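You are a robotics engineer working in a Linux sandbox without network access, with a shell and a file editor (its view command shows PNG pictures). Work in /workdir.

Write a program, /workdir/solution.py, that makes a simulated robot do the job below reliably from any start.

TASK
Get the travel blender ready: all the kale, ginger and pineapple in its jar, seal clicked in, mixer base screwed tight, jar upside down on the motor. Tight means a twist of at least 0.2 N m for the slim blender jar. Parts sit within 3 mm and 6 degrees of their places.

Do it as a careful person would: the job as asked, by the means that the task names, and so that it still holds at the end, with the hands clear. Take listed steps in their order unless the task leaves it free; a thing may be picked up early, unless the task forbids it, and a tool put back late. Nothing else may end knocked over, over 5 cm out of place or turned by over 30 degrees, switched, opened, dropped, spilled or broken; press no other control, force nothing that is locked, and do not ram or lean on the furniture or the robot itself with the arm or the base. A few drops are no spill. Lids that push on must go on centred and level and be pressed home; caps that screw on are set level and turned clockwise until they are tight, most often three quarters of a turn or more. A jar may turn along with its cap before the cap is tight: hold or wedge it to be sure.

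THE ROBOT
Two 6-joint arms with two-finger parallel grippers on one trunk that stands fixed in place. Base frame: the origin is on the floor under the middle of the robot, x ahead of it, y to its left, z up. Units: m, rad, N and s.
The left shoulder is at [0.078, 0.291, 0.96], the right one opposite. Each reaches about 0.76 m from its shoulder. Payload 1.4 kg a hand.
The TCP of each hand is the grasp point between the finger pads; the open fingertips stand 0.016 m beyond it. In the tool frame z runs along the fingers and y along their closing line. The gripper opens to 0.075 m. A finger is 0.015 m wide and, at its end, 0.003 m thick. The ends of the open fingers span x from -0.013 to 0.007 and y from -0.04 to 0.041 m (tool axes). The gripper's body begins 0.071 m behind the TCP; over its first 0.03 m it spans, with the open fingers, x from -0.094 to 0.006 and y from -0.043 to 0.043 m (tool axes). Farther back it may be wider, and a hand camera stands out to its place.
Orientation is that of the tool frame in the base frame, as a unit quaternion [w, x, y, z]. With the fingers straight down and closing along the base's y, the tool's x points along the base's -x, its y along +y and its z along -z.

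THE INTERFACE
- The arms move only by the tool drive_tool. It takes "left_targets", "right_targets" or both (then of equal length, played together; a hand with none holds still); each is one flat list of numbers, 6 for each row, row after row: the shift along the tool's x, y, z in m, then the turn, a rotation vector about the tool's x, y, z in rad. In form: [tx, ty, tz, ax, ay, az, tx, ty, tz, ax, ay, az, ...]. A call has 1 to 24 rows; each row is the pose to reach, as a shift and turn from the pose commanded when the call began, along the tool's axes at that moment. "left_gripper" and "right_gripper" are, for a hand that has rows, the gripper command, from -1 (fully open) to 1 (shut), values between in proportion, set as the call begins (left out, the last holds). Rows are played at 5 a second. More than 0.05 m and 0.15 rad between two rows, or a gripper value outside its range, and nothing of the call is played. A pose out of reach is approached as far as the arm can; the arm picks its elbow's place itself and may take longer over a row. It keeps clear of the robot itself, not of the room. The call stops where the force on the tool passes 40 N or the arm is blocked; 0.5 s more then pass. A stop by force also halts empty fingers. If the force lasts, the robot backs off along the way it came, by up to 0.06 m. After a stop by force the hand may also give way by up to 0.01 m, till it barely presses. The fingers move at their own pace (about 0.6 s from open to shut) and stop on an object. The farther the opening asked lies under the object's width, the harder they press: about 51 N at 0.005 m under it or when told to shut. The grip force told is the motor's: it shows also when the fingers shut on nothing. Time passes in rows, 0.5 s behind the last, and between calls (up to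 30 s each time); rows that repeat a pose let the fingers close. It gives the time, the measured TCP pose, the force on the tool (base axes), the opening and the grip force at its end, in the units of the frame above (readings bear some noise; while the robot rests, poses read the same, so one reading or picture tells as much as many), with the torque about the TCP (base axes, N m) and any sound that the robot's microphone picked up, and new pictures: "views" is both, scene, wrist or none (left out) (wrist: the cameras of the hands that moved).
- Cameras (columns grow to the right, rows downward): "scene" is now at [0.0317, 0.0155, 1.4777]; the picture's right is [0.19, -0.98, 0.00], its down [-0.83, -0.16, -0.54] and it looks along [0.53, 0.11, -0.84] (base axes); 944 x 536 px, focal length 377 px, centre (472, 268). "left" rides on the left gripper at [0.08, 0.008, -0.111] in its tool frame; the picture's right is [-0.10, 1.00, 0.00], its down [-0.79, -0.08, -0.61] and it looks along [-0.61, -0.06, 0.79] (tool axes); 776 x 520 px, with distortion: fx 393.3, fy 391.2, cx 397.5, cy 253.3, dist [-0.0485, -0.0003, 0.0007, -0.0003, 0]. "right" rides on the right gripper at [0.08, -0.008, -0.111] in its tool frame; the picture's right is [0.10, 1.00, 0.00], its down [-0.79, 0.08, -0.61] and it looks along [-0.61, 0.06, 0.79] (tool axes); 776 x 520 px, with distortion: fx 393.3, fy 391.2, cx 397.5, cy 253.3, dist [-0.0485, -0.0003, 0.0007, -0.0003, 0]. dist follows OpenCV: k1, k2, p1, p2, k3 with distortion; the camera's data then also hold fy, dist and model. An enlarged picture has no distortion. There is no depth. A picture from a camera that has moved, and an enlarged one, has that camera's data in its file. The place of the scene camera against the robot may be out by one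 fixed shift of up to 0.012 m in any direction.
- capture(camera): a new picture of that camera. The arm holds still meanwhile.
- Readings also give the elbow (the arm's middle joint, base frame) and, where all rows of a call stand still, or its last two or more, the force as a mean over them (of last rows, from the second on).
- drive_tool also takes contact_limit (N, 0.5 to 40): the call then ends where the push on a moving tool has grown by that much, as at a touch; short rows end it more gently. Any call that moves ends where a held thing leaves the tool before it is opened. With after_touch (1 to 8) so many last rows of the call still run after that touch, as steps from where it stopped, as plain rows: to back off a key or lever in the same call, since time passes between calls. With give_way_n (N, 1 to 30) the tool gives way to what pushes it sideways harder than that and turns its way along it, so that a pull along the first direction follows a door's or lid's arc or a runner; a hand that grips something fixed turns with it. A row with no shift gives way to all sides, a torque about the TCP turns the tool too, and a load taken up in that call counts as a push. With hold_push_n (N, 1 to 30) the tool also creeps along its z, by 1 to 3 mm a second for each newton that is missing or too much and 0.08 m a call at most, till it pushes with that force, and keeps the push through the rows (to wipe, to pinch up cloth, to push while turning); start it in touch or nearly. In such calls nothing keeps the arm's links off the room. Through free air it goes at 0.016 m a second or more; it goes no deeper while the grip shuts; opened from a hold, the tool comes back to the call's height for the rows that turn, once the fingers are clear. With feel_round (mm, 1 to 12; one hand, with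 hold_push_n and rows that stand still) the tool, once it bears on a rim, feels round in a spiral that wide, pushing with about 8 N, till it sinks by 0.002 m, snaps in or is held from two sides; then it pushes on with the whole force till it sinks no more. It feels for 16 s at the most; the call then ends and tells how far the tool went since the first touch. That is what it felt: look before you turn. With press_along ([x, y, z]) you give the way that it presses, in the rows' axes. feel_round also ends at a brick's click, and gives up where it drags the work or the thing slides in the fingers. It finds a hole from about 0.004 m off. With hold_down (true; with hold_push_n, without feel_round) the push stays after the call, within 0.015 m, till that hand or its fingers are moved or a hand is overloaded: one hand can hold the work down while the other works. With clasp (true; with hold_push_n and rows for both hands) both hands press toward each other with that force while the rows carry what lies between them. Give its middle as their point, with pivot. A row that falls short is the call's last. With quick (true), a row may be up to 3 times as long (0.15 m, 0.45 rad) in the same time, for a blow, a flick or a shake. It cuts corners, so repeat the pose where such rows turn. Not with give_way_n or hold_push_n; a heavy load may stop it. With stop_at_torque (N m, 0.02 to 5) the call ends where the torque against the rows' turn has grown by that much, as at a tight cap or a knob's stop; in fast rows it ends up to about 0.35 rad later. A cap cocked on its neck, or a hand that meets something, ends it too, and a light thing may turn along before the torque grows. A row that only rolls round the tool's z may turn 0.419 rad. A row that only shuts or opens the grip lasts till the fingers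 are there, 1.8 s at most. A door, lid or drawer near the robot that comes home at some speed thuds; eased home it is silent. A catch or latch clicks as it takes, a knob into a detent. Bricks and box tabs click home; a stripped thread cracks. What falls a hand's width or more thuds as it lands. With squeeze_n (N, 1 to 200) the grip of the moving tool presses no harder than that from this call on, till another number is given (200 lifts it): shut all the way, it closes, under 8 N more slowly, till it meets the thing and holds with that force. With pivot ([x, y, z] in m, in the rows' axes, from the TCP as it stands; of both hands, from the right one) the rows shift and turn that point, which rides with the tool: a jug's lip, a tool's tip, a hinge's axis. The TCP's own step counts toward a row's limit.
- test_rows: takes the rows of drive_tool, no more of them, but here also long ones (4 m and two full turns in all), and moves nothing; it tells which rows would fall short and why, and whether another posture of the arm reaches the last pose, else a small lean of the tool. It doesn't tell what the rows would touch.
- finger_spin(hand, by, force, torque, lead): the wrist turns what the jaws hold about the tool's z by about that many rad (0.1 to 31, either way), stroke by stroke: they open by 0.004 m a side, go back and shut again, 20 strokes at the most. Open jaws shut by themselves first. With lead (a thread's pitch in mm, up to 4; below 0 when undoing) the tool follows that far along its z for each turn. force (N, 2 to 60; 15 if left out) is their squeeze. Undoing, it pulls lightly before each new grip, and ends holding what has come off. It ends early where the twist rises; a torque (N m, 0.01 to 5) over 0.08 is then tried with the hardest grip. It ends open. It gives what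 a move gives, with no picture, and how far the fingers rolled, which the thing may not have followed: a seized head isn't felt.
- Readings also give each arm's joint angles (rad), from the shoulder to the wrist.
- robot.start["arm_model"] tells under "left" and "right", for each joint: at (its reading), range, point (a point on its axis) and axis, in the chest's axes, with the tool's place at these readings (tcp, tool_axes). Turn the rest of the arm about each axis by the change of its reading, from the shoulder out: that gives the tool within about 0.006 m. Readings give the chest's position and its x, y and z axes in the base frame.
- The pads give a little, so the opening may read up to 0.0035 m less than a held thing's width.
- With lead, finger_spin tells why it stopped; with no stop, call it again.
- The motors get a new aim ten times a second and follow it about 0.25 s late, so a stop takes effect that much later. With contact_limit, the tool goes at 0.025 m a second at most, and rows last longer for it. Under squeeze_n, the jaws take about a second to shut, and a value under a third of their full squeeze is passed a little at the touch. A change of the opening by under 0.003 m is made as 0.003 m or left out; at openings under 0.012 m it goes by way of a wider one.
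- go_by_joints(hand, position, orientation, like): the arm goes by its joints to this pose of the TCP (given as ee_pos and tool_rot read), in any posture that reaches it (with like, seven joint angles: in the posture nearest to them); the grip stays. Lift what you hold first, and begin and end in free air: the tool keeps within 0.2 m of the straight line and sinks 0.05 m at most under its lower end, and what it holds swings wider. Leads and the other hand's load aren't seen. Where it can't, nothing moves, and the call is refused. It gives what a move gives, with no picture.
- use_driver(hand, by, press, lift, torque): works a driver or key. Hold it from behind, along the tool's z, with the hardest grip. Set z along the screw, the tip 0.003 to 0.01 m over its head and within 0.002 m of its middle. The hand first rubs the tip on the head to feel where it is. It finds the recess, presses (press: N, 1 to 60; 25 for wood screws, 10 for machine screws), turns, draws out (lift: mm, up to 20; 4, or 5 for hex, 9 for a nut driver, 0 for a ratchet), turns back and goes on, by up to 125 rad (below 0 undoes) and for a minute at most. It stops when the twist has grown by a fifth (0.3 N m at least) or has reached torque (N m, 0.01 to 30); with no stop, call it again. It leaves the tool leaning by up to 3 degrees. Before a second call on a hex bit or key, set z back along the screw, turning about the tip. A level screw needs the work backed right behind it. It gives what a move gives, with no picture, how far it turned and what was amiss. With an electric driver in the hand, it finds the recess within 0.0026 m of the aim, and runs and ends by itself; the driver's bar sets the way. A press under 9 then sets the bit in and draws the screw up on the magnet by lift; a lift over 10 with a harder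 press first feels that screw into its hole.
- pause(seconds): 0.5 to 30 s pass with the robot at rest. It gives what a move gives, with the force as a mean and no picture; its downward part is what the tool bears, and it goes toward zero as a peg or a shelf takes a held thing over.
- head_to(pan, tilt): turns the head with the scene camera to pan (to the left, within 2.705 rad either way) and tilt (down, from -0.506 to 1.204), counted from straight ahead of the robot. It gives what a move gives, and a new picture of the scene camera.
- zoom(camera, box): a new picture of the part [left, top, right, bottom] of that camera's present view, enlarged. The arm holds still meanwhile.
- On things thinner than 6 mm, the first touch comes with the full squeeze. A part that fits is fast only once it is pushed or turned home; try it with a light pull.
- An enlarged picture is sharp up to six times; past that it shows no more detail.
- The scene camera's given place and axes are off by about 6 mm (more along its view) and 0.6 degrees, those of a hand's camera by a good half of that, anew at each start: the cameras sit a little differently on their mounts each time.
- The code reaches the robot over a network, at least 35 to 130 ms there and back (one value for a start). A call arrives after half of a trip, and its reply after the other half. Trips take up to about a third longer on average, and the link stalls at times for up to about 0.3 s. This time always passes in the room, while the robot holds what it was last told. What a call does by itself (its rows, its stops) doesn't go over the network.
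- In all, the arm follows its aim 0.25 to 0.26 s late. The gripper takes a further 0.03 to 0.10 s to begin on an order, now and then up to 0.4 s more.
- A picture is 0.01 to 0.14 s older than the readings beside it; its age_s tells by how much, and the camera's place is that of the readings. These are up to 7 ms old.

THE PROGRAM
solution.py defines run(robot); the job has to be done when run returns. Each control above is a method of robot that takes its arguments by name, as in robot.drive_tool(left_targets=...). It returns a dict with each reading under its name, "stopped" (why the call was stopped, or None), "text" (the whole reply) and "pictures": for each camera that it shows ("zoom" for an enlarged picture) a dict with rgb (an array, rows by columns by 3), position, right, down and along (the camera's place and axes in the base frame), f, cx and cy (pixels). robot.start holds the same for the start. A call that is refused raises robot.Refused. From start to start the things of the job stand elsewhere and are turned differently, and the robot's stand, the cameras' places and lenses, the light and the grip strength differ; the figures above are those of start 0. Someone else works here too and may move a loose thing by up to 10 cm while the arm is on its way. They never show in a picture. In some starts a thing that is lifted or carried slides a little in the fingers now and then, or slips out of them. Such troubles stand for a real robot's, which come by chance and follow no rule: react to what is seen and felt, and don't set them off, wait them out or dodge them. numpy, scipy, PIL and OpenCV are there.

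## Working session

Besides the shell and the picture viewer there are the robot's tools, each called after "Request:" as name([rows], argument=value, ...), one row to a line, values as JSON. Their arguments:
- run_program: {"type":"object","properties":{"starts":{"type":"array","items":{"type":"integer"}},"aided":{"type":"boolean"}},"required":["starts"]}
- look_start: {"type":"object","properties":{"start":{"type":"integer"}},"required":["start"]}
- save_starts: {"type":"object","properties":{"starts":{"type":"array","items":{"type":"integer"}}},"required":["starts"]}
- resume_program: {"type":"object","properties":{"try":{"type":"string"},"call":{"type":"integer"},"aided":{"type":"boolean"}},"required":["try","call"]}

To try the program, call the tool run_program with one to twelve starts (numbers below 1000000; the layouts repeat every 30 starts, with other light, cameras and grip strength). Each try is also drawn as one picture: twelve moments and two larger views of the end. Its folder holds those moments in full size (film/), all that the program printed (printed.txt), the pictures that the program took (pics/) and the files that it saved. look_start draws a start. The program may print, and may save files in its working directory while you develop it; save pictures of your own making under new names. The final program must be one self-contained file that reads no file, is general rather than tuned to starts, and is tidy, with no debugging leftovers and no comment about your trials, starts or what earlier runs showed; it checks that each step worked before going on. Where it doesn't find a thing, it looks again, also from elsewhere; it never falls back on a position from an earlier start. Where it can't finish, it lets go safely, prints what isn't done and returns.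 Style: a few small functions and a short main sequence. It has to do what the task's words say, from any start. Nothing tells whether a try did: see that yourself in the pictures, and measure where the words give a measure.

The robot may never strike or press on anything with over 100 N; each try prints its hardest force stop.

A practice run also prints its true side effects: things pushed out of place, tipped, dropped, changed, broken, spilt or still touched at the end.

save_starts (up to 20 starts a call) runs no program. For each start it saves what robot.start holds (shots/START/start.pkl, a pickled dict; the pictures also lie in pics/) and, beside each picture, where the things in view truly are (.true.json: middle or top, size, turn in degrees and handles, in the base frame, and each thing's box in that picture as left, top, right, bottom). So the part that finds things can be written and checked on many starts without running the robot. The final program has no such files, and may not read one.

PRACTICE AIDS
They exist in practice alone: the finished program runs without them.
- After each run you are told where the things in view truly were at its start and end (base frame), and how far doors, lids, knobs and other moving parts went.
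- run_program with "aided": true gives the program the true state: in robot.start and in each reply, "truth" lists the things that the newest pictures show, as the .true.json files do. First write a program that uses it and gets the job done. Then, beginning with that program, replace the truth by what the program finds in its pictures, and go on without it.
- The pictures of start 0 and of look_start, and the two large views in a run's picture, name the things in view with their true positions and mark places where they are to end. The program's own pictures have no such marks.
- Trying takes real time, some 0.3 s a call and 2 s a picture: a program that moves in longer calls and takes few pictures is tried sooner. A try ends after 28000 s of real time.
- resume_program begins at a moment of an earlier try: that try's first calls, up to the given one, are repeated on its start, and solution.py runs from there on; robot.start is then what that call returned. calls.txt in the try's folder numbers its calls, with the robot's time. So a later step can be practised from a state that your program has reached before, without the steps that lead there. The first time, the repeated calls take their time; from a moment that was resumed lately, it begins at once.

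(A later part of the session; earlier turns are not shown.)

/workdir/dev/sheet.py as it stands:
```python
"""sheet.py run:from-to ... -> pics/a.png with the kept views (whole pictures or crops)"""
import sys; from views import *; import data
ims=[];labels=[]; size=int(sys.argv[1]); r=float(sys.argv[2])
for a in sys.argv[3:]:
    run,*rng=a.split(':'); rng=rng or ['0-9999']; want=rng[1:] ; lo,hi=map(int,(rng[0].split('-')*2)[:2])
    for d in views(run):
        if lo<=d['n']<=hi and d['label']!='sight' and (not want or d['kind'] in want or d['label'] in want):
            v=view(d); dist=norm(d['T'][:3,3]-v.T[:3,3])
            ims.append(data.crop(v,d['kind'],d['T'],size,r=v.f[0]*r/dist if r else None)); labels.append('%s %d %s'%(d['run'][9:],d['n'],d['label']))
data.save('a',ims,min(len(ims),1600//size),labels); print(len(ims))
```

Request:
run_program(starts=[150,151,152,153,154,155,156,157,158,159], aided=true)

```text
start 150: the program ran to its end; ended at 696 s after 463 calls; force stops 0; side effects: none; picture: runs/043_start150/film.png
truly, at the start (base frame, m): small mixer base middle [0.503, -0.086, 0.758], turned 124.0 degrees; pineapple cube middle [0.374, 0.366, 0.752], turned 120.0 degrees; pineapple cube middle [0.477, 0.26, 0.752], turned 31.0 degrees; pineapple cube middle [0.412, -0.046, 0.752], turned 93.0 degrees; ginger nub middle [0.382, 0.032, 0.751], turned -90.0 degrees; kale wad middle [0.469, 0.066, 0.752], turned 38.0 degrees; kale wad middle [0.346, -0.004, 0.752], turned 98.0 degrees; kale wad middle [0.294, 0.064, 0.752], turned 127.0 degrees; seal ring middle [0.714, -0.105, 0.757], turned -28.0 degrees; slim blender jar middle [0.678, 0.04, 0.817], turned 115.0 degrees; small chopping board middle [0.339, 0.219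, 0.746], turned -45.0 degrees; travel blender motor middle [0.548, 0.138, 0.791], turned -45.0 degrees; ginger shot pack middle [0.244, 0.477, 0.758], turned 43.0 degrees
truly, at the end (base frame, m): small mixer base middle [0.548, 0.139, 0.84], turned 105.0 degrees; pineapple cube middle [0.555, 0.13, 0.953], turned 131.0 degrees; pineapple cube middle [0.539, 0.147, 0.909], turned -125.0 degrees; pineapple cube middle [0.545, 0.15, 0.886], turned 21.0 degrees; ginger nub middle [0.564, 0.137, 0.906], turned 56.0 degrees; kale wad middle [0.557, 0.143, 0.863], turned -137.0 degrees; kale wad middle [0.555, 0.126, 0.885], turned -21.0 degrees; kale wad middle [0.547, 0.143, 0.934], turned 159.0 degrees; seal ring middle [0.548, 0.139, 0.842], turned -133.0 degrees; slim blender jar middle [0.548, 0.139, 0.922], turned -51.0 degrees
truly, parts that move: green mailer right lid wing turns from 90 (shut) to 0 (open) degrees: 0 at the start, 0 to 0 on the way, 0 at the end; green mailer back wall turns from 90 (shut) to 0 (open) degrees: -0 at the start, -0 to -0 on the way, -0 at the end; green mailer lid turns from 90 (shut) to 0 (open) degrees: -0 at the start, -0 to -0 on the way, -0 at the end; green mailer right inner wall turns from 90 (shut) to 0 (open) degrees: 0 at the start, 0 to 0 on the way, 0 at the end; green mailer right back ear turns from 90 (shut) to 0 (open) degrees: 0 at the start, 0 to 0 on the way, 0 at the end; green mailer right wall top turns from 90 (shut) to 0 (open) degrees: 0 at the start, 0 to 0 on the way, 0 at the end; green mailer right outer wall turns from 90 (shut) to 0 (open) degrees: 0 at the start, 0 to 0 on the way, 0 at the end
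  ! grasp call 53 the jar is not where it was seen
cpu 120 rss 340 MB

start 151: the program ran to its end; ended at 969 s after 483 calls; force stops 1, the hardest at 40 N; side effects: none; picture: runs/043_start151/film.png
truly, at the start (base frame, m): small mixer base middle [0.476, -0.107, 0.758], turned -106.0 degrees; pineapple cube middle [0.281, 0.048, 0.752], turned -73.0 degrees; pineapple cube middle [0.462, 0.0, 0.752], turned -144.0 degrees; pineapple cube middle [0.535, 0.245, 0.752], turned 115.0 degrees; ginger nub middle [0.464, 0.261, 0.751], turned -83.0 degrees; kale wad middle [0.422, 0.088, 0.752], turned 57.0 degrees; kale wad middle [0.357, 0.022, 0.752], turned 75.0 degrees; kale wad middle [0.441, 0.314, 0.752], turned 129.0 degrees; seal ring middle [0.735, -0.055, 0.757], turned -45.0 degrees; slim blender jar middle [0.609, 0.024, 0.817], turned 110.0 degrees; ginger shot pack middle [0.244, 0.477, 0.758], turned 43.0 degrees; green mailer right lid wing middle [0.151, 0.541, 0.741], turned to 0.0 degrees (shut 90.0, open 0.0); green mailer lid middle [0.083, 0.606, 0.741], turned to -0.0 degrees (shut 90.0, open 0.0); green mailer tuck flap middle [0.134, 0.657, 0.741], turned to 0.0 degrees (shut 90.0, open 0.0); green mailer back wall middle [0.03, 0.553, 0.741], turned to -0.0 degrees (shut 90.0, open 0.0); leaflet middle [0.257, 0.78, 0.873], turned -45.0 degrees
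truly, at the end (base frame, m): small mixer base middle [0.477, -0.107, 0.758], turned -106.0 degrees; pineapple cube middle [0.286, 0.225, 0.768], turned -120.0 degrees; pineapple cube middle [0.288, 0.239, 0.858], turned -16.0 degrees; pineapple cube middle [0.288, 0.22, 0.836], turned 73.0 degrees; ginger nub middle [0.297, 0.215, 0.79], turned 157.0 degrees; kale wad middle [0.276, 0.221, 0.809], turned -96.0 degrees; kale wad middle [0.277, 0.237, 0.79], turned -147.0 degrees; seal ring middle [0.456, -0.108, 0.791], turned 16.0 degrees; slim blender jar middle [0.286, 0.228, 0.829], turned 23.0 degrees
truly, parts that move: green mailer right lid wing turns from 90 (shut) to 0 (open) degrees: 0 at the start, 0 to 0 on the way, 0 at the end; green mailer lid turns from 90 (shut) to 0 (open) degrees: -0 at the start, -0 to -0 on the way, -0 at the end; green mailer tuck flap turns from 90 (shut) to 0 (open) degrees: 0 at the start, 0 to 0 on the way, 0 at the end; green mailer back wall turns from 90 (shut) to 0 (open) degrees: -0 at the start, -0 to -0 on the way, -0 at the end; green mailer right inner wall turns from 90 (shut) to 0 (open) degrees: 0 at the start, 0 to 0 on the way, 0 at the end; green mailer right outer wall turns from 90 (shut) to 0 (open) degrees: 0 at the start, 0 to 0 on the way, 0 at the end; green mailer right back ear turns from 90 (shut) to 0 (open) degrees: 0 at the start, 0 to 0 on the way, 0 at the end; green mailer left lid wing turns from 90 (shut) to 0 (open) degrees: 0 at the start, 0 to 0 on the way, 0 at the end
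  ! press_seal call 271 the base is not where it was seen
  ! relocate call 304 there is no room to move the base
  ! grasp call 347 the left arm was stopped: stopped in row 23 (left hand): the force on the tool passed its limit at 40 N (the readings are from after the stop); the commanded pose is now the measured one
  ! press_seal call 392 the base is not where it was seen
  ! relocate call 402 there is no room to move the base
  ! relocate call 417 there is no room to move the base
  ! relocate call 437 there is no room to move the base
  ! press_seal call 481 the base is not where it was seen
Not done: clicking the seal in, screwing the base tight, setting the jar on the motor.
cpu 172 rss 344 MB

start 152: the program ran to its end; ended at 723 s after 471 calls; force stops 0; side effects: none; picture: runs/043_start152/film.png
truly, at the start (base frame, m): small mixer base middle [0.399, 0.115, 0.758], turned 58.0 degrees; pineapple cube middle [0.462, 0.303, 0.752], turned -144.0 degrees; pineapple cube middle [0.395, -0.006, 0.752], turned 71.0 degrees; pineapple cube middle [0.634, 0.114, 0.752], turned 177.0 degrees; ginger nub middle [0.555, -0.002, 0.751], turned 91.0 degrees; kale wad middle [0.264, 0.431, 0.752], turned -174.0 degrees; kale wad middle [0.272, 0.086, 0.752], turned 51.0 degrees; kale wad middle [0.376, 0.338, 0.752], turned -30.0 degrees; seal ring middle [0.532, -0.086, 0.757], turned -38.0 degrees; slim blender jar middle [0.597, 0.055, 0.817], turned 122.0 degrees; small chopping board middle [0.304, 0.255, 0.746], turned -45.0 degrees; travel blender motor middle [0.513, 0.173, 0.791], turned -45.0 degrees; drying rest middle [0.532, -0.086, 0.747], turned -38.0 degrees
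truly, at the end (base frame, m): small mixer base middle [0.514, 0.173, 0.84], turned 147.0 degrees; pineapple cube middle [0.52, 0.183, 0.909], turned -90.0 degrees; pineapple cube middle [0.501, 0.171, 0.89], turned 119.0 degrees; pineapple cube middle [0.516, 0.182, 0.864], turned -170.0 degrees; ginger nub middle [0.522, 0.187, 0.885], turned 158.0 degrees; kale wad middle [0.526, 0.171, 0.945], turned -162.0 degrees; kale wad middle [0.508, 0.186, 0.932], turned 4.0 degrees; kale wad middle [0.518, 0.16, 0.921], turned -60.0 degrees; seal ring middle [0.514, 0.173, 0.842], turned 136.0 degrees; slim blender jar middle [0.514, 0.173, 0.922], turned 114.0 degrees
truly, parts that move: green mailer right back ear turns from 90 (shut) to 0 (open) degrees: 0 at the start, 0 to 0 on the way, 0 at the end; green mailer right lid wing turns from 90 (shut) to 0 (open) degrees: 0 at the start, 0 to 0 on the way, 0 at the end; green mailer lid turns from 90 (shut) to 0 (open) degrees: -0 at the start, -0 to -0 on the way, -0 at the end; green mailer tuck flap turns from 90 (shut) to 0 (open) degrees: 0 at the start, 0 to 0 on the way, 0 at the end; green mailer right inner wall turns from 90 (shut) to 0 (open) degrees: 0 at the start, 0 to 0 on the way, 0 at the end; green mailer right wall top turns from 90 (shut) to 0 (open) degrees: 0 at the start, 0 to 0 on the way, 0 at the end; green mailer right outer wall turns from 90 (shut) to 0 (open) degrees: 0 at the start, 0 to 0 on the way, 0 at the end
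  ! put_in call 142 the jar is not where it was seen
cpu 118 rss 346 MB

start 153: the program ran to its end; ended at 650 s after 460 calls; force stops 0; side effects: none; picture: runs/043_start153/film.png
truly, at the start (base frame, m): small mixer base middle [0.49, 0.01, 0.758], turned 35.0 degrees; pineapple cube middle [0.274, 0.294, 0.764], turned -68.0 degrees; pineapple cube middle [0.424, 0.384, 0.752], turned 151.0 degrees; pineapple cube middle [0.427, 0.054, 0.752], turned 9.0 degrees; ginger nub middle [0.488, 0.359, 0.751], turned 168.0 degrees; kale wad middle [0.311, 0.144, 0.752], turned 3.0 degrees; kale wad middle [0.281, 0.443, 0.752], turned 167.0 degrees; kale wad middle [0.383, 0.103, 0.752], turned -86.0 degrees; seal ring middle [0.679, -0.023, 0.757], turned -45.0 degrees; slim blender jar middle [0.577, 0.061, 0.817], turned 148.0 degrees; small chopping board middle [0.341, 0.274, 0.746], turned -47.0 degrees; travel blender motor middle [0.548, 0.209, 0.791], turned -45.0 degrees; ginger shot pack middle [0.244, 0.548, 0.758], turned 43.0 degrees
truly, at the end (base frame, m): small mixer base middle [0.548, 0.208, 0.84], turned -144.0 degrees; pineapple cube middle [0.551, 0.216, 0.949], turned -129.0 degrees; pineapple cube middle [0.559, 0.209, 0.907], turned -100.0 degrees; pineapple cube middle [0.554, 0.216, 0.867], turned 145.0 degrees; ginger nub middle [0.557, 0.22, 0.888], turned 160.0 degrees; kale wad middle [0.537, 0.21, 0.925], turned -41.0 degrees; kale wad middle [0.558, 0.198, 0.929], turned 145.0 degrees; kale wad middle [0.535, 0.212, 0.894], turned -124.0 degrees; seal ring middle [0.548, 0.208, 0.842], turned -178.0 degrees; slim blender jar middle [0.548, 0.208, 0.922], turned -100.0 degrees
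truly, parts that move: green mailer right outer wall turns from 90 (shut) to 0 (open) degrees: 0 at the start, 0 to 0 on the way, 0 at the end; green mailer right back ear turns from 90 (shut) to 0 (open) degrees: 0 at the start, 0 to 0 on the way, 0 at the end; green mailer right lid wing turns from 90 (shut) to 0 (open) degrees: 0 at the start, 0 to 0 on the way, 0 at the end; green mailer right inner wall turns from 90 (shut) to 0 (open) degrees: 0 at the start, 0 to 0 on the way, 0 at the end
cpu 107 rss 339 MB

start 154: the program ran to its end; ended at 715 s after 443 calls; force stops 0; side effects: none; picture: runs/043_start154/film.png
truly, at the start (base frame, m): small mixer base middle [0.538, -0.158, 0.758], turned 85.0 degrees; pineapple cube middle [0.364, -0.053, 0.752], turned -117.0 degrees; pineapple cube middle [0.327, 0.325, 0.752], turned -35.0 degrees; pineapple cube middle [0.453, 0.228, 0.752], turned 82.0 degrees; ginger nub middle [0.691, -0.066, 0.751], turned 128.0 degrees; kale wad middle [0.474, -0.011, 0.752], turned -35.0 degrees; kale wad middle [0.378, 0.266, 0.752], turned -25.0 degrees; kale wad middle [0.287, 0.036, 0.752], turned -34.0 degrees; seal ring middle [0.728, -0.184, 0.757], turned -44.0 degrees; slim blender jar middle [0.637, -0.017, 0.817], turned 163.0 degrees; small chopping board middle [0.339, 0.148, 0.746], turned -45.0 degrees; ginger shot pack middle [0.244, 0.407, 0.758], turned 43.0 degrees; travel blender motor middle [0.548, 0.067, 0.791], turned -45.0 degrees
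truly, at the end (base frame, m): small mixer base middle [0.467, -0.161, 0.758], turned 30.0 degrees; pineapple cube middle [0.334, 0.134, 0.814], turned -152.0 degrees; pineapple cube middle [0.346, 0.113, 0.812], turned 115.0 degrees; ginger nub middle [0.327, 0.121, 0.834], turned -4.0 degrees; kale wad middle [0.353, 0.121, 0.836], turned 85.0 degrees; kale wad middle [0.335, 0.112, 0.789], turned 63.0 degrees; seal ring middle [0.444, -0.162, 0.791], turned 8.0 degrees; slim blender jar middle [0.342, 0.125, 0.829], turned 84.0 degrees
truly, parts that move: green mailer lid turns from 90 (shut) to 0 (open) degrees: -0 at the start, -0 to -0 on the way, -0 at the end; green mailer tuck flap turns from 90 (shut) to 0 (open) degrees: 0 at the start, 0 to 0 on the way, 0 at the end; green mailer right lid wing turns from 90 (shut) to 0 (open) degrees: 0 at the start, 0 to 0 on the way, 0 at the end; green mailer right inner wall turns from 90 (shut) to 0 (open) degrees: 0 at the start, 0 to 0 on the way, 0 at the end; green mailer right wall top turns from 90 (shut) to 0 (open) degrees: 0 at the start, 0 to 0 on the way, 0 at the end; green mailer left lid wing turns from 90 (shut) to 0 (open) degrees: 0 at the start, 0 to 0 on the way, 0 at the end; green mailer right back ear turns from 90 (shut) to 0 (open) degrees: 0 at the start, 0 to 0 on the way, 0 at the end; green mailer back wall turns from 90 (shut) to 0 (open) degrees: -0 at the start, -0 to -0 on the way, -0 at the end
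  ! grasp call 53 the jar is not where it was seen
  ! grasp call 63 the jar is not where it was seen
  ! grasp call 73 the jar is not where it was seen
  ! grasp call 83 the jar is not where it was seen
  ! press_seal call 329 the base is not where it was seen
  ! press_seal call 345 the base is not where it was seen
  ! press_seal call 361 the base is not where it was seen
  ! press_seal call 377 the base is not where it was seen
  ! press_seal call 393 the base is not where it was seen
  ! press_seal call 409 the base is not where it was seen
  ! press_seal call 425 the base is not where it was seen
  ! press_seal call 441 the base is not where it was seen
Not done: clicking the seal in, screwing the base tight, setting the jar on the motor.
cpu 169 rss 344 MB

start 155: the program ran to its end; ended at 778 s after 452 calls; force stops 0; side effects: tb base is still touched; picture: runs/043_start155/film.png
truly, at the start (base frame, m): small mixer base middle [0.55, -0.031, 0.758], turned -137.0 degrees; pineapple cube middle [0.269, 0.375, 0.752], turned 65.0 degrees; pineapple cube middle [0.319, 0.184, 0.764], turned -54.0 degrees; pineapple cube middle [0.457, 0.048, 0.752], turned 149.0 degrees; ginger nub middle [0.472, -0.05, 0.751], turned -136.0 degrees; kale wad middle [0.482, 0.284, 0.752], turned -81.0 degrees; kale wad middle [0.438, 0.33, 0.752], turned 24.0 degrees; kale wad middle [0.291, 0.1, 0.752], turned -99.0 degrees; seal ring middle [0.569, -0.161, 0.757], turned -24.0 degrees; slim blender jar middle [0.65, -0.015, 0.817], turned 130.0 degrees; small chopping board middle [0.348, 0.212, 0.746], turned -47.0 degrees; travel blender motor middle [0.548, 0.138, 0.791], turned -45.0 degrees; ginger shot pack middle [0.244, 0.477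, 0.758], turned 43.0 degrees
truly, at the end (base frame, m): small mixer base middle [0.335, 0.306, 1.305], turned -88.0 degrees; pineapple cube middle [0.421, 0.185, 0.768], turned -25.0 degrees; pineapple cube middle [0.426, 0.178, 0.791], turned 5.0 degrees; pineapple cube middle [0.408, 0.192, 0.836], turned -121.0 degrees; ginger nub middle [0.434, 0.188, 0.855], turned -174.0 degrees; kale wad middle [0.428, 0.175, 0.834], turned -125.0 degrees; kale wad middle [0.429, 0.194, 0.813], turned 105.0 degrees; kale wad middle [0.409, 0.178, 0.812], turned 2.0 degrees; seal ring middle [0.333, 0.306, 1.305], turned -128.0 degrees; slim blender jar middle [0.42, 0.186, 0.829], turned 154.0 degrees
truly, parts that move: green mailer right lid wing turns from 90 (shut) to 0 (open) degrees: 0 at the start, 0 to 0 on the way, 0 at the end; green mailer lid turns from 90 (shut) to 0 (open) degrees: -0 at the start, -0 to -0 on the way, -0 at the end; green mailer back wall turns from 90 (shut) to 0 (open) degrees: -0 at the start, -0 to -0 on the way, -0 at the end; green mailer tuck flap turns from 90 (shut) to 0 (open) degrees: 0 at the start, 0 to 0 on the way, 0 at the end; green mailer right inner wall turns from 90 (shut) to 0 (open) degrees: 0 at the start, 0 to 0 on the way, 0 at the end; green mailer right wall top turns from 90 (shut) to 0 (open) degrees: 0 at the start, 0 to 0 on the way, 0 at the end; green mailer right outer wall turns from 90 (shut) to 0 (open) degrees: 0 at the start, 0 to 0 on the way, 0 at the end
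  ! fetch call 313 there is no room to take the base
  ! fetch call 368 there is no room to take the base
  ! grasp call 389 the base is not where it was seen
  ! grasp call 410 the base is not where it was seen
  ! fetch call 417 there is no room to take the base
  ! fetch call 423 there is no room to take the base
  ! fetch call 429 there is no room to take the base
  ! grasp call 450 the base is not where it was seen
Not done: screwing the base tight, setting the jar on the motor.
cpu 161 rss 333 MB

start 156: the program ran to its end; ended at 368 s after 223 calls; force stops 0; side effects: tb kale3 is still touched; picture: runs/043_start156/film.png
truly, at the start (base frame, m): small mixer base middle [0.309, -0.044, 0.758], turned 104.0 degrees; pineapple cube middle [0.39, -0.021, 0.752], turned -119.0 degrees; pineapple cube middle [0.267, 0.024, 0.752], turned 68.0 degrees; pineapple cube middle [0.422, 0.052, 0.752], turned 159.0 degrees; ginger nub middle [0.509, -0.062, 0.751], turned 107.0 degrees; kale wad middle [0.386, 0.272, 0.752], turned -5.0 degrees; kale wad middle [0.473, -0.004, 0.752], turned 11.0 degrees; kale wad middle [0.581, 0.143, 0.752], turned -106.0 degrees; seal ring middle [0.58, -0.211, 0.757], turned -16.0 degrees; slim blender jar middle [0.588, 0.008, 0.817], turned 141.0 degrees; ginger shot pack middle [0.209, 0.442, 0.758], turned 43.0 degrees; leaflet middle [0.222, 0.745, 0.873], turned -45.0 degrees; green mailer tuck flap middle [0.098, 0.621, 0.741], turned to 0.0 degrees (shut 90.0, open 0.0); green mailer lid middle [0.048, 0.571, 0.741], turned to -0.0 degrees (shut 90.0, open 0.0); small chopping board middle [0.304, 0.184, 0.746], turned -45.0 degrees; drying rest middle [0.58, -0.211, 0.747], turned -16.0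 degrees
truly, at the end (base frame, m): small mixer base middle [0.309, -0.044, 0.758], turned 104.0 degrees; pineapple cube middle [0.265, 0.172, 0.79], turned -16.0 degrees; pineapple cube middle [0.282, 0.154, 0.768], turned 148.0 degrees; pineapple cube middle [0.287, 0.163, 0.797], turned -96.0 degrees; ginger nub middle [0.262, 0.171, 0.811], turned -113.0 degrees; kale wad middle [0.274, 0.178, 0.768], turned 24.0 degrees; kale wad middle [0.284, 0.157, 0.823], turned 80.0 degrees; kale wad middle [0.278, 0.163, 0.955], turned -91.0 degrees; seal ring middle [0.58, -0.211, 0.757], turned -16.0 degrees; slim blender jar middle [0.276, 0.166, 0.829], turned 65.0 degrees; small chopping board middle [0.304, 0.184, 0.746], turned -45.0 degrees; travel blender motor middle [0.513, 0.103, 0.791], turned -45.0 degrees; ginger shot pack middle [0.209, 0.442, 0.758], turned 43.0 degrees
truly, parts that move: green mailer tuck flap turns from 90 (shut) to 0 (open) degrees: 0 at the start, 0 to 0 on the way, 0 at the end; green mailer lid turns from 90 (shut) to 0 (open) degrees: -0 at the start, -0 to -0 on the way, -0 at the end; green mailer right lid wing turns from 90 (shut) to 0 (open) degrees: 0 at the start, 0 to 0 on the way, 0 at the end; green mailer back wall turns from 90 (shut) to 0 (open) degrees: -0 at the start, -0 to -0 on the way, -0 at the end
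  ! put_in call 215 the jar is not where it was seen
  ! put_down call 216 there is no room to put the kale down
  ! put_down call 217 there is no room to put the kale down
  ! put_down call 218 there is no room to put the kale down
  ! put_down call 219 there is no room to put the kale down
  ! put_down call 220 there is no room to put the kale down
  ! put_down call 221 there is no room to put the kale down
  ! put_down call 222 there is no room to put the kale down
Not done: filling the jar, clicking the seal in, screwing the base tight, setting the jar on the motor.
  ! put_down call 223 there is no room to put the kale down
cpu 75 rss 345 MB

start 157: the program ran to its end; ended at 1108 s after 470 calls; force stops 0; side effects: none; picture: runs/043_start157/film.png
truly, at the start (base frame, m): small mixer base middle [0.314, 0.059, 0.758], turned -159.0 degrees; pineapple cube middle [0.457, 0.296, 0.752], turned 44.0 degrees; pineapple cube middle [0.46, 0.021, 0.752], turned -172.0 degrees; pineapple cube middle [0.517, -0.046, 0.752], turned 23.0 degrees; ginger nub middle [0.28, 0.123, 0.751], turned 67.0 degrees; kale wad middle [0.368, 0.346, 0.752], turned -167.0 degrees; kale wad middle [0.493, 0.241, 0.752], turned 14.0 degrees; kale wad middle [0.321, 0.391, 0.752], turned 176.0 degrees; seal ring middle [0.72, -0.119, 0.757], turned -32.0 degrees; slim blender jar middle [0.637, 0.018, 0.817], turned 164.0 degrees; small chopping board middle [0.339, 0.219, 0.746], turned -45.0 degrees; travel blender motor middle [0.548, 0.138, 0.791], turned -45.0 degrees; ginger shot pack middle [0.244, 0.477, 0.758], turned 43.0 degrees; leaflet middle [0.658, 0.355, 0.873], turned -60.0 degrees
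truly, at the end (base frame, m): pineapple cube middle [0.28, 0.244, 0.809], turned 43.0 degrees; pineapple cube middle [0.285, 0.249, 0.836], turned -109.0 degrees; pineapple cube middle [0.263, 0.253, 0.84], turned 99.0 degrees; ginger nub middle [0.281, 0.243, 0.767], turned 161.0 degrees; kale wad middle [0.264, 0.259, 0.816], turned -124.0 degrees; kale wad middle [0.271, 0.266, 0.767], turned 162.0 degrees; seal ring middle [0.313, 0.043, 0.79], turned 83.0 degrees; slim blender jar middle [0.275, 0.252, 0.829], turned 119.0 degrees
truly, parts that move: green mailer right lid wing turns from 90 (shut) to 0 (open) degrees: 0 at the start, 0 to 0 on the way, 0 at the end; green mailer back wall turns from 90 (shut) to 0 (open) degrees: -0 at the start, -0 to -0 on the way, -0 at the end; green mailer lid turns from 90 (shut) to 0 (open) degrees: -0 at the start, -0 to -0 on the way, -0 at the end; green mailer tuck flap turns from 90 (shut) to 0 (open) degrees: 0 at the start, 0 to 0 on the way, 0 at the end; green mailer right inner wall turns from 90 (shut) to 0 (open) degrees: 0 at the start, 0 to 0 on the way, 0 at the end; green mailer right wall top turns from 90 (shut) to 0 (open) degrees: 0 at the start, 0 to 0 on the way, 0 at the end; green mailer right outer wall turns from 90 (shut) to 0 (open) degrees: 0 at the start, 0 to 0 on the way, 0 at the end; green mailer right back ear turns from 90 (shut) to 0 (open) degrees: 0 at the start, 0 to 0 on the way, 0 at the end
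  ! press_seal call 254 the base is not where it was seen
  ! survey call 313 the base was not found
  ! relocate call 339 there is no room to move the base
  ! relocate call 365 there is no room to move the base
  ! relocate call 391 there is no room to move the base
  ! relocate call 417 there is no room to move the base
  ! relocate call 443 there is no room to move the base
  ! relocate call 469 there is no room to move the base
Not done: clicking the seal in, screwing the base tight, setting the jar on the motor.
cpu 342 rss 338 MB

start 158: the program ran to its end; ended at 518 s after 327 calls; force stops 0; side effects: none; picture: runs/043_start158/film.png
truly, at the start (base frame, m): small mixer base middle [0.496, 0.317, 0.758], turned 173.0 degrees; pineapple cube middle [0.247, 0.262, 0.764], turned -69.0 degrees; pineapple cube middle [0.291, 0.086, 0.752], turned 70.0 degrees; pineapple cube middle [0.392, -0.012, 0.752], turned -41.0 degrees; ginger nub middle [0.528, 0.015, 0.751], turned 43.0 degrees; kale wad middle [0.245, 0.426, 0.752], turned 100.0 degrees; kale wad middle [0.394, 0.326, 0.752], turned -92.0 degrees; kale wad middle [0.363, 0.245, 0.764], turned -68.0 degrees; seal ring middle [0.689, -0.046, 0.757], turned -12.0 degrees; slim blender jar middle [0.614, 0.207, 0.817], turned 135.0 degrees; small chopping board middle [0.313, 0.241, 0.746], turned -48.0 degrees; travel blender motor middle [0.513, 0.173, 0.791], turned -45.0 degrees; leaflet middle [0.684, 0.361, 0.873], turned -44.0 degrees
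truly, at the end (base frame, m): small mixer base middle [0.496, 0.317, 0.758], turned 173.0 degrees; pineapple cube middle [0.352, 0.167, 0.833], turned 22.0 degrees; pineapple cube middle [0.343, 0.172, 0.812], turned -43.0 degrees; ginger nub middle [0.331, 0.151, 0.811], turned -52.0 degrees; kale wad middle [0.333, 0.151, 0.767], turned 40.0 degrees; kale wad middle [0.353, 0.153, 0.791], turned -43.0 degrees; kale wad middle [0.33, 0.17, 0.79], turned 95.0 degrees; seal ring middle [0.66, -0.033, 0.757], turned -15.0 degrees; slim blender jar middle [0.341, 0.163, 0.829], turned 49.0 degrees
truly, parts that move: green mailer right back ear turns from 90 (shut) to 0 (open) degrees: 0 at the start, 0 to 0 on the way, 0 at the end; green mailer right lid wing turns from 90 (shut) to 0 (open) degrees: 0 at the start, 0 to 0 on the way, 0 at the end; green mailer back wall turns from 90 (shut) to 0 (open) degrees: -0 at the start, -0 to -0 on the way, -0 at the end; green mailer lid turns from 90 (shut) to 0 (open) degrees: -0 at the start, -0 to -0 on the way, -0 at the end; green mailer right inner wall turns from 90 (shut) to 0 (open) degrees: 0 at the start, 0 to 0 on the way, 0 at the end
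  ! close_on call 241 the fingers did not close on the ring
  ! close_on call 265 the fingers did not close on the ring
  ! grasp call 275 the ring is not where it was seen
  ! grasp call 285 the ring is not where it was seen
  ! grasp call 295 the ring is not where it was seen
  ! grasp call 305 the ring is not where it was seen
  ! grasp call 315 the ring is not where it was seen
  ! grasp call 325 the ring is not where it was seen
Not done: clicking the seal in, screwing the base tight, setting the jar on the motor.
cpu 109 rss 339 MB

start 159: the program ran to its end; ended at 679 s after 460 calls; force stops 0; side effects: none; picture: runs/043_start159/film.png
truly, at the start (base frame, m): small mixer base middle [0.513, 0.042, 0.758], turned -9.0 degrees; pineapple cube middle [0.268, 0.317, 0.764], turned -72.0 degrees; pineapple cube middle [0.448, 0.344, 0.752], turned -77.0 degrees; pineapple cube middle [0.424, 0.414, 0.752], turned -69.0 degrees; ginger nub middle [0.293, 0.152, 0.751], turned -91.0 degrees; kale wad middle [0.306, 0.382, 0.764], turned -45.0 degrees; kale wad middle [0.489, 0.316, 0.752], turned 174.0 degrees; kale wad middle [0.389, 0.091, 0.752], turned -107.0 degrees; seal ring middle [0.649, -0.08, 0.757], turned -76.0 degrees; slim blender jar middle [0.649, 0.138, 0.817], turned 153.0 degrees; small chopping board middle [0.333, 0.293, 0.746], turned -50.0 degrees; travel blender motor middle [0.548, 0.209, 0.791], turned -45.0 degrees; ginger shot pack middle [0.244, 0.548, 0.758], turned 43.0 degrees; leaflet middle [0.692, 0.335, 0.873], turned -43.0 degrees; green mailer right outer wall middle [0.056, 0.49, 0.741], turned to 0.0 degrees (shut 90.0, open 0.0); green mailer right back ear middle [0.105, 0.547, 0.741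], turned to 0.0 degrees (shut 90.0, open 0.0)
truly, at the end (base frame, m): small mixer base middle [0.547, 0.208, 0.84], turned 66.0 degrees; pineapple cube middle [0.553, 0.219, 0.944], turned 166.0 degrees; pineapple cube middle [0.535, 0.206, 0.89], turned -171.0 degrees; pineapple cube middle [0.556, 0.207, 0.913], turned 179.0 degrees; ginger nub middle [0.542, 0.224, 0.916], turned -169.0 degrees; kale wad middle [0.536, 0.202, 0.926], turned 111.0 degrees; kale wad middle [0.544, 0.217, 0.864], turned 69.0 degrees; kale wad middle [0.56, 0.214, 0.886], turned 32.0 degrees; seal ring middle [0.547, 0.208, 0.842], turned -123.0 degrees; slim blender jar middle [0.547, 0.208, 0.922], turned -11.0 degrees
truly, parts that move: green mailer right outer wall turns from 90 (shut) to 0 (open) degrees: 0 at the start, 0 to 0 on the way, 0 at the end; green mailer right back ear turns from 90 (shut) to 0 (open) degrees: 0 at the start, 0 to 0 on the way, 0 at the end; green mailer right inner wall turns from 90 (shut) to 0 (open) degrees: 0 at the start, 0 to 0 on the way, 0 at the end; green mailer right lid wing turns from 90 (shut) to 0 (open) degrees: 0 at the start, 0 to 0 on the way, 0 at the end; green mailer right wall top turns from 90 (shut) to 0 (open) degrees: 0 at the start, 0 to 0 on the way, 0 at the end
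cpu 123 rss 340 MB
```

```bash
cd /workdir/runs; for r in 043*; do echo $r; grep -E "sank|hold ring|lay_seal|ring@.* T\[" $r/log.txt | grep -v -e "!" -e "lay_seal" -e close_on | sed 's/  */ /g' | cut -c1-140 | head -4; grep -A1 "hold ring" $r/log.txt | tail -1 | sed 's/  */ /g';  grep -E "truth (seal|small)" $r/log.txt | head -2 | sed -E 's/.*truth [a-z ]*(\[[^]]*\]).*tilt ([0-9]*).*/\1 t\2/' | tr '\n' ' '; echo; done
```

```text
043_start150
[259 380s] grasp right ring@[ 0.711 -0.101 0.755] T[ 0.701 -0.126 0.769] z[ 0.78 0.09 -0.61] 
[271 404s] sank [ 7.815 2.05 -3.936]
[281 412s] hold ring [0.79 0.87 0.87 0.78]
[281 412s] hold moved 2.3 before err [ 9. -0. -1.] after err [ 8. 2. -2.]
[0.412, -0.061, 0.778] t3 [0.42, -0.06, 0.758] t0 
043_start151
[233 337s] grasp right ring@[ 0.735 -0.055 0.755] T[ 0.717 -0.081 0.768] z[ 0.81 0.17 -0.56] 
[246 364s] sank [ 7.248 3.076 -5.493]
[257 373s] hold ring [-0.01 0.83 0.85 0.72]
[257 373s] hold moved 9.5 before err [10. 9. -7.] after err [ 3. 10. -0.]
[0.461, -0.128, 0.791] t19 [0.476, -0.108, 0.759] t3 
043_start152
[247 367s] grasp right ring@[ 0.531 -0.083 0.755] T[ 0.518 -0.103 0.772] z[ 0.31 -0.1 -0.94] 
[258 388s] sank [ 1.377 -0.393 -4.825]
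[268 396s] hold ring [0.71 0.68 0.69 0.66]
[268 396s] hold moved 0.0 before err [ 0. 1. -1.] after err [ 0. 1. -1.]
[0.4, 0.113, 0.761] t0 [0.401, 0.113, 0.758] t0 
043_start153
[235 318s] grasp right ring@[ 0.669 -0.019 0.755] T[ 0.663 -0.045 0.77 ] z[ 0.71 0.17 -0.68] 
[246 340s] sank [ 11.99 3.609 -13.028]
[257 350s] hold ring [0. 0.86 0.86 0.82]
[257 350s] hold moved 6.1 before err [0. 6. 2.] after err [1. 0. 1.]
[0.419, 0.013, 0.761] t0 [0.42, 0.013, 0.758] t0 
043_start154
[293 431s] grasp right ring@[ 0.726 -0.18 0.755] T[ 0.712 -0.203 0.769] z[ 0.77 -0.02 -0.64] 
[304 454s] sank [ 7.9 0.418 -5.927]
[315 463s] hold ring [-0.1 0.87 0.86 0.84]
[315 463s] hold moved 7.5 before err [8. 5. 3.] after err [2. 1. 0.]
[0.441, -0.178, 0.792] t26 [0.466, -0.163, 0.758] t0 
043_start155
[238 326s] grasp right ring@[ 0.566 -0.156 0.755] T[ 0.567 -0.132 0.772] z[ 0.21 -0.04 -0.98] 
[249 347s] sank [ 0.593 -0.351 -4.698]
[258 356s] hold ring [0.45 0.83 0.83 0.74]
[258 356s] hold moved 1.9 before err [1. 1. 1.] after err [ 1. -0. -0.]
[0.384, -0.021, 0.761] t0 [0.385, -0.021, 0.758] t0 
043_start156

043_start157
[222 310s] grasp right ring@[ 0.721 -0.123 0.755] T[ 0.713 -0.148 0.77 ] z[ 0.7 0.12 -0.7 ] 
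[230 329s] sank [ 8.473 2. -6.298]
[239 338s] hold ring [-0.05 0.78 0.79 0.82]
[239 338s] hold moved 6.9 before err [-3. 6. 1.] after err [ 1. 0. -1.]
[0.312, 0.043, 0.79] t17 [0.313, 0.06, 0.758] t0 
043_start158
[226 335s] grasp left ring@[ 0.683 -0.045 0.755] T[ 0.676 -0.017 0.769] z[ 0.76 -0.28 -0.59] 
[234 356s] sank [ 8.459 -5.462 -7.318]
[248 371s] grasp left ring@[ 0.667 -0.038 0.755] T[ 0.664 -0.011 0.769] z[ 0.73 -0.27 -0.63] 
[258 394s] sank [ 7.375 -5.176 -8.238]

043_start159
[245 362s] grasp right ring@[ 0.652 -0.078 0.755] T[ 0.629 -0.067 0.771] z[ 0.46 0.4 -0.79] 
[259 386s] sank [ 4.761 1.205 -3.221]
[269 393s] hold ring [0.16 0.81 0.81 0.78]
[269 393s] hold moved 4.3 before err [3. 5. 1.] after err [ 1. 1. -0.]
[0.412, 0.019, 0.769] t21 [0.41, 0.021, 0.758] t0 
```

```bash
cd /workdir/dev; python3 sheet.py 200 0.06 043_start151:240-275 043_start154:295-330 043_start157:225-256 043_start158:228-276
```

```text
20
```

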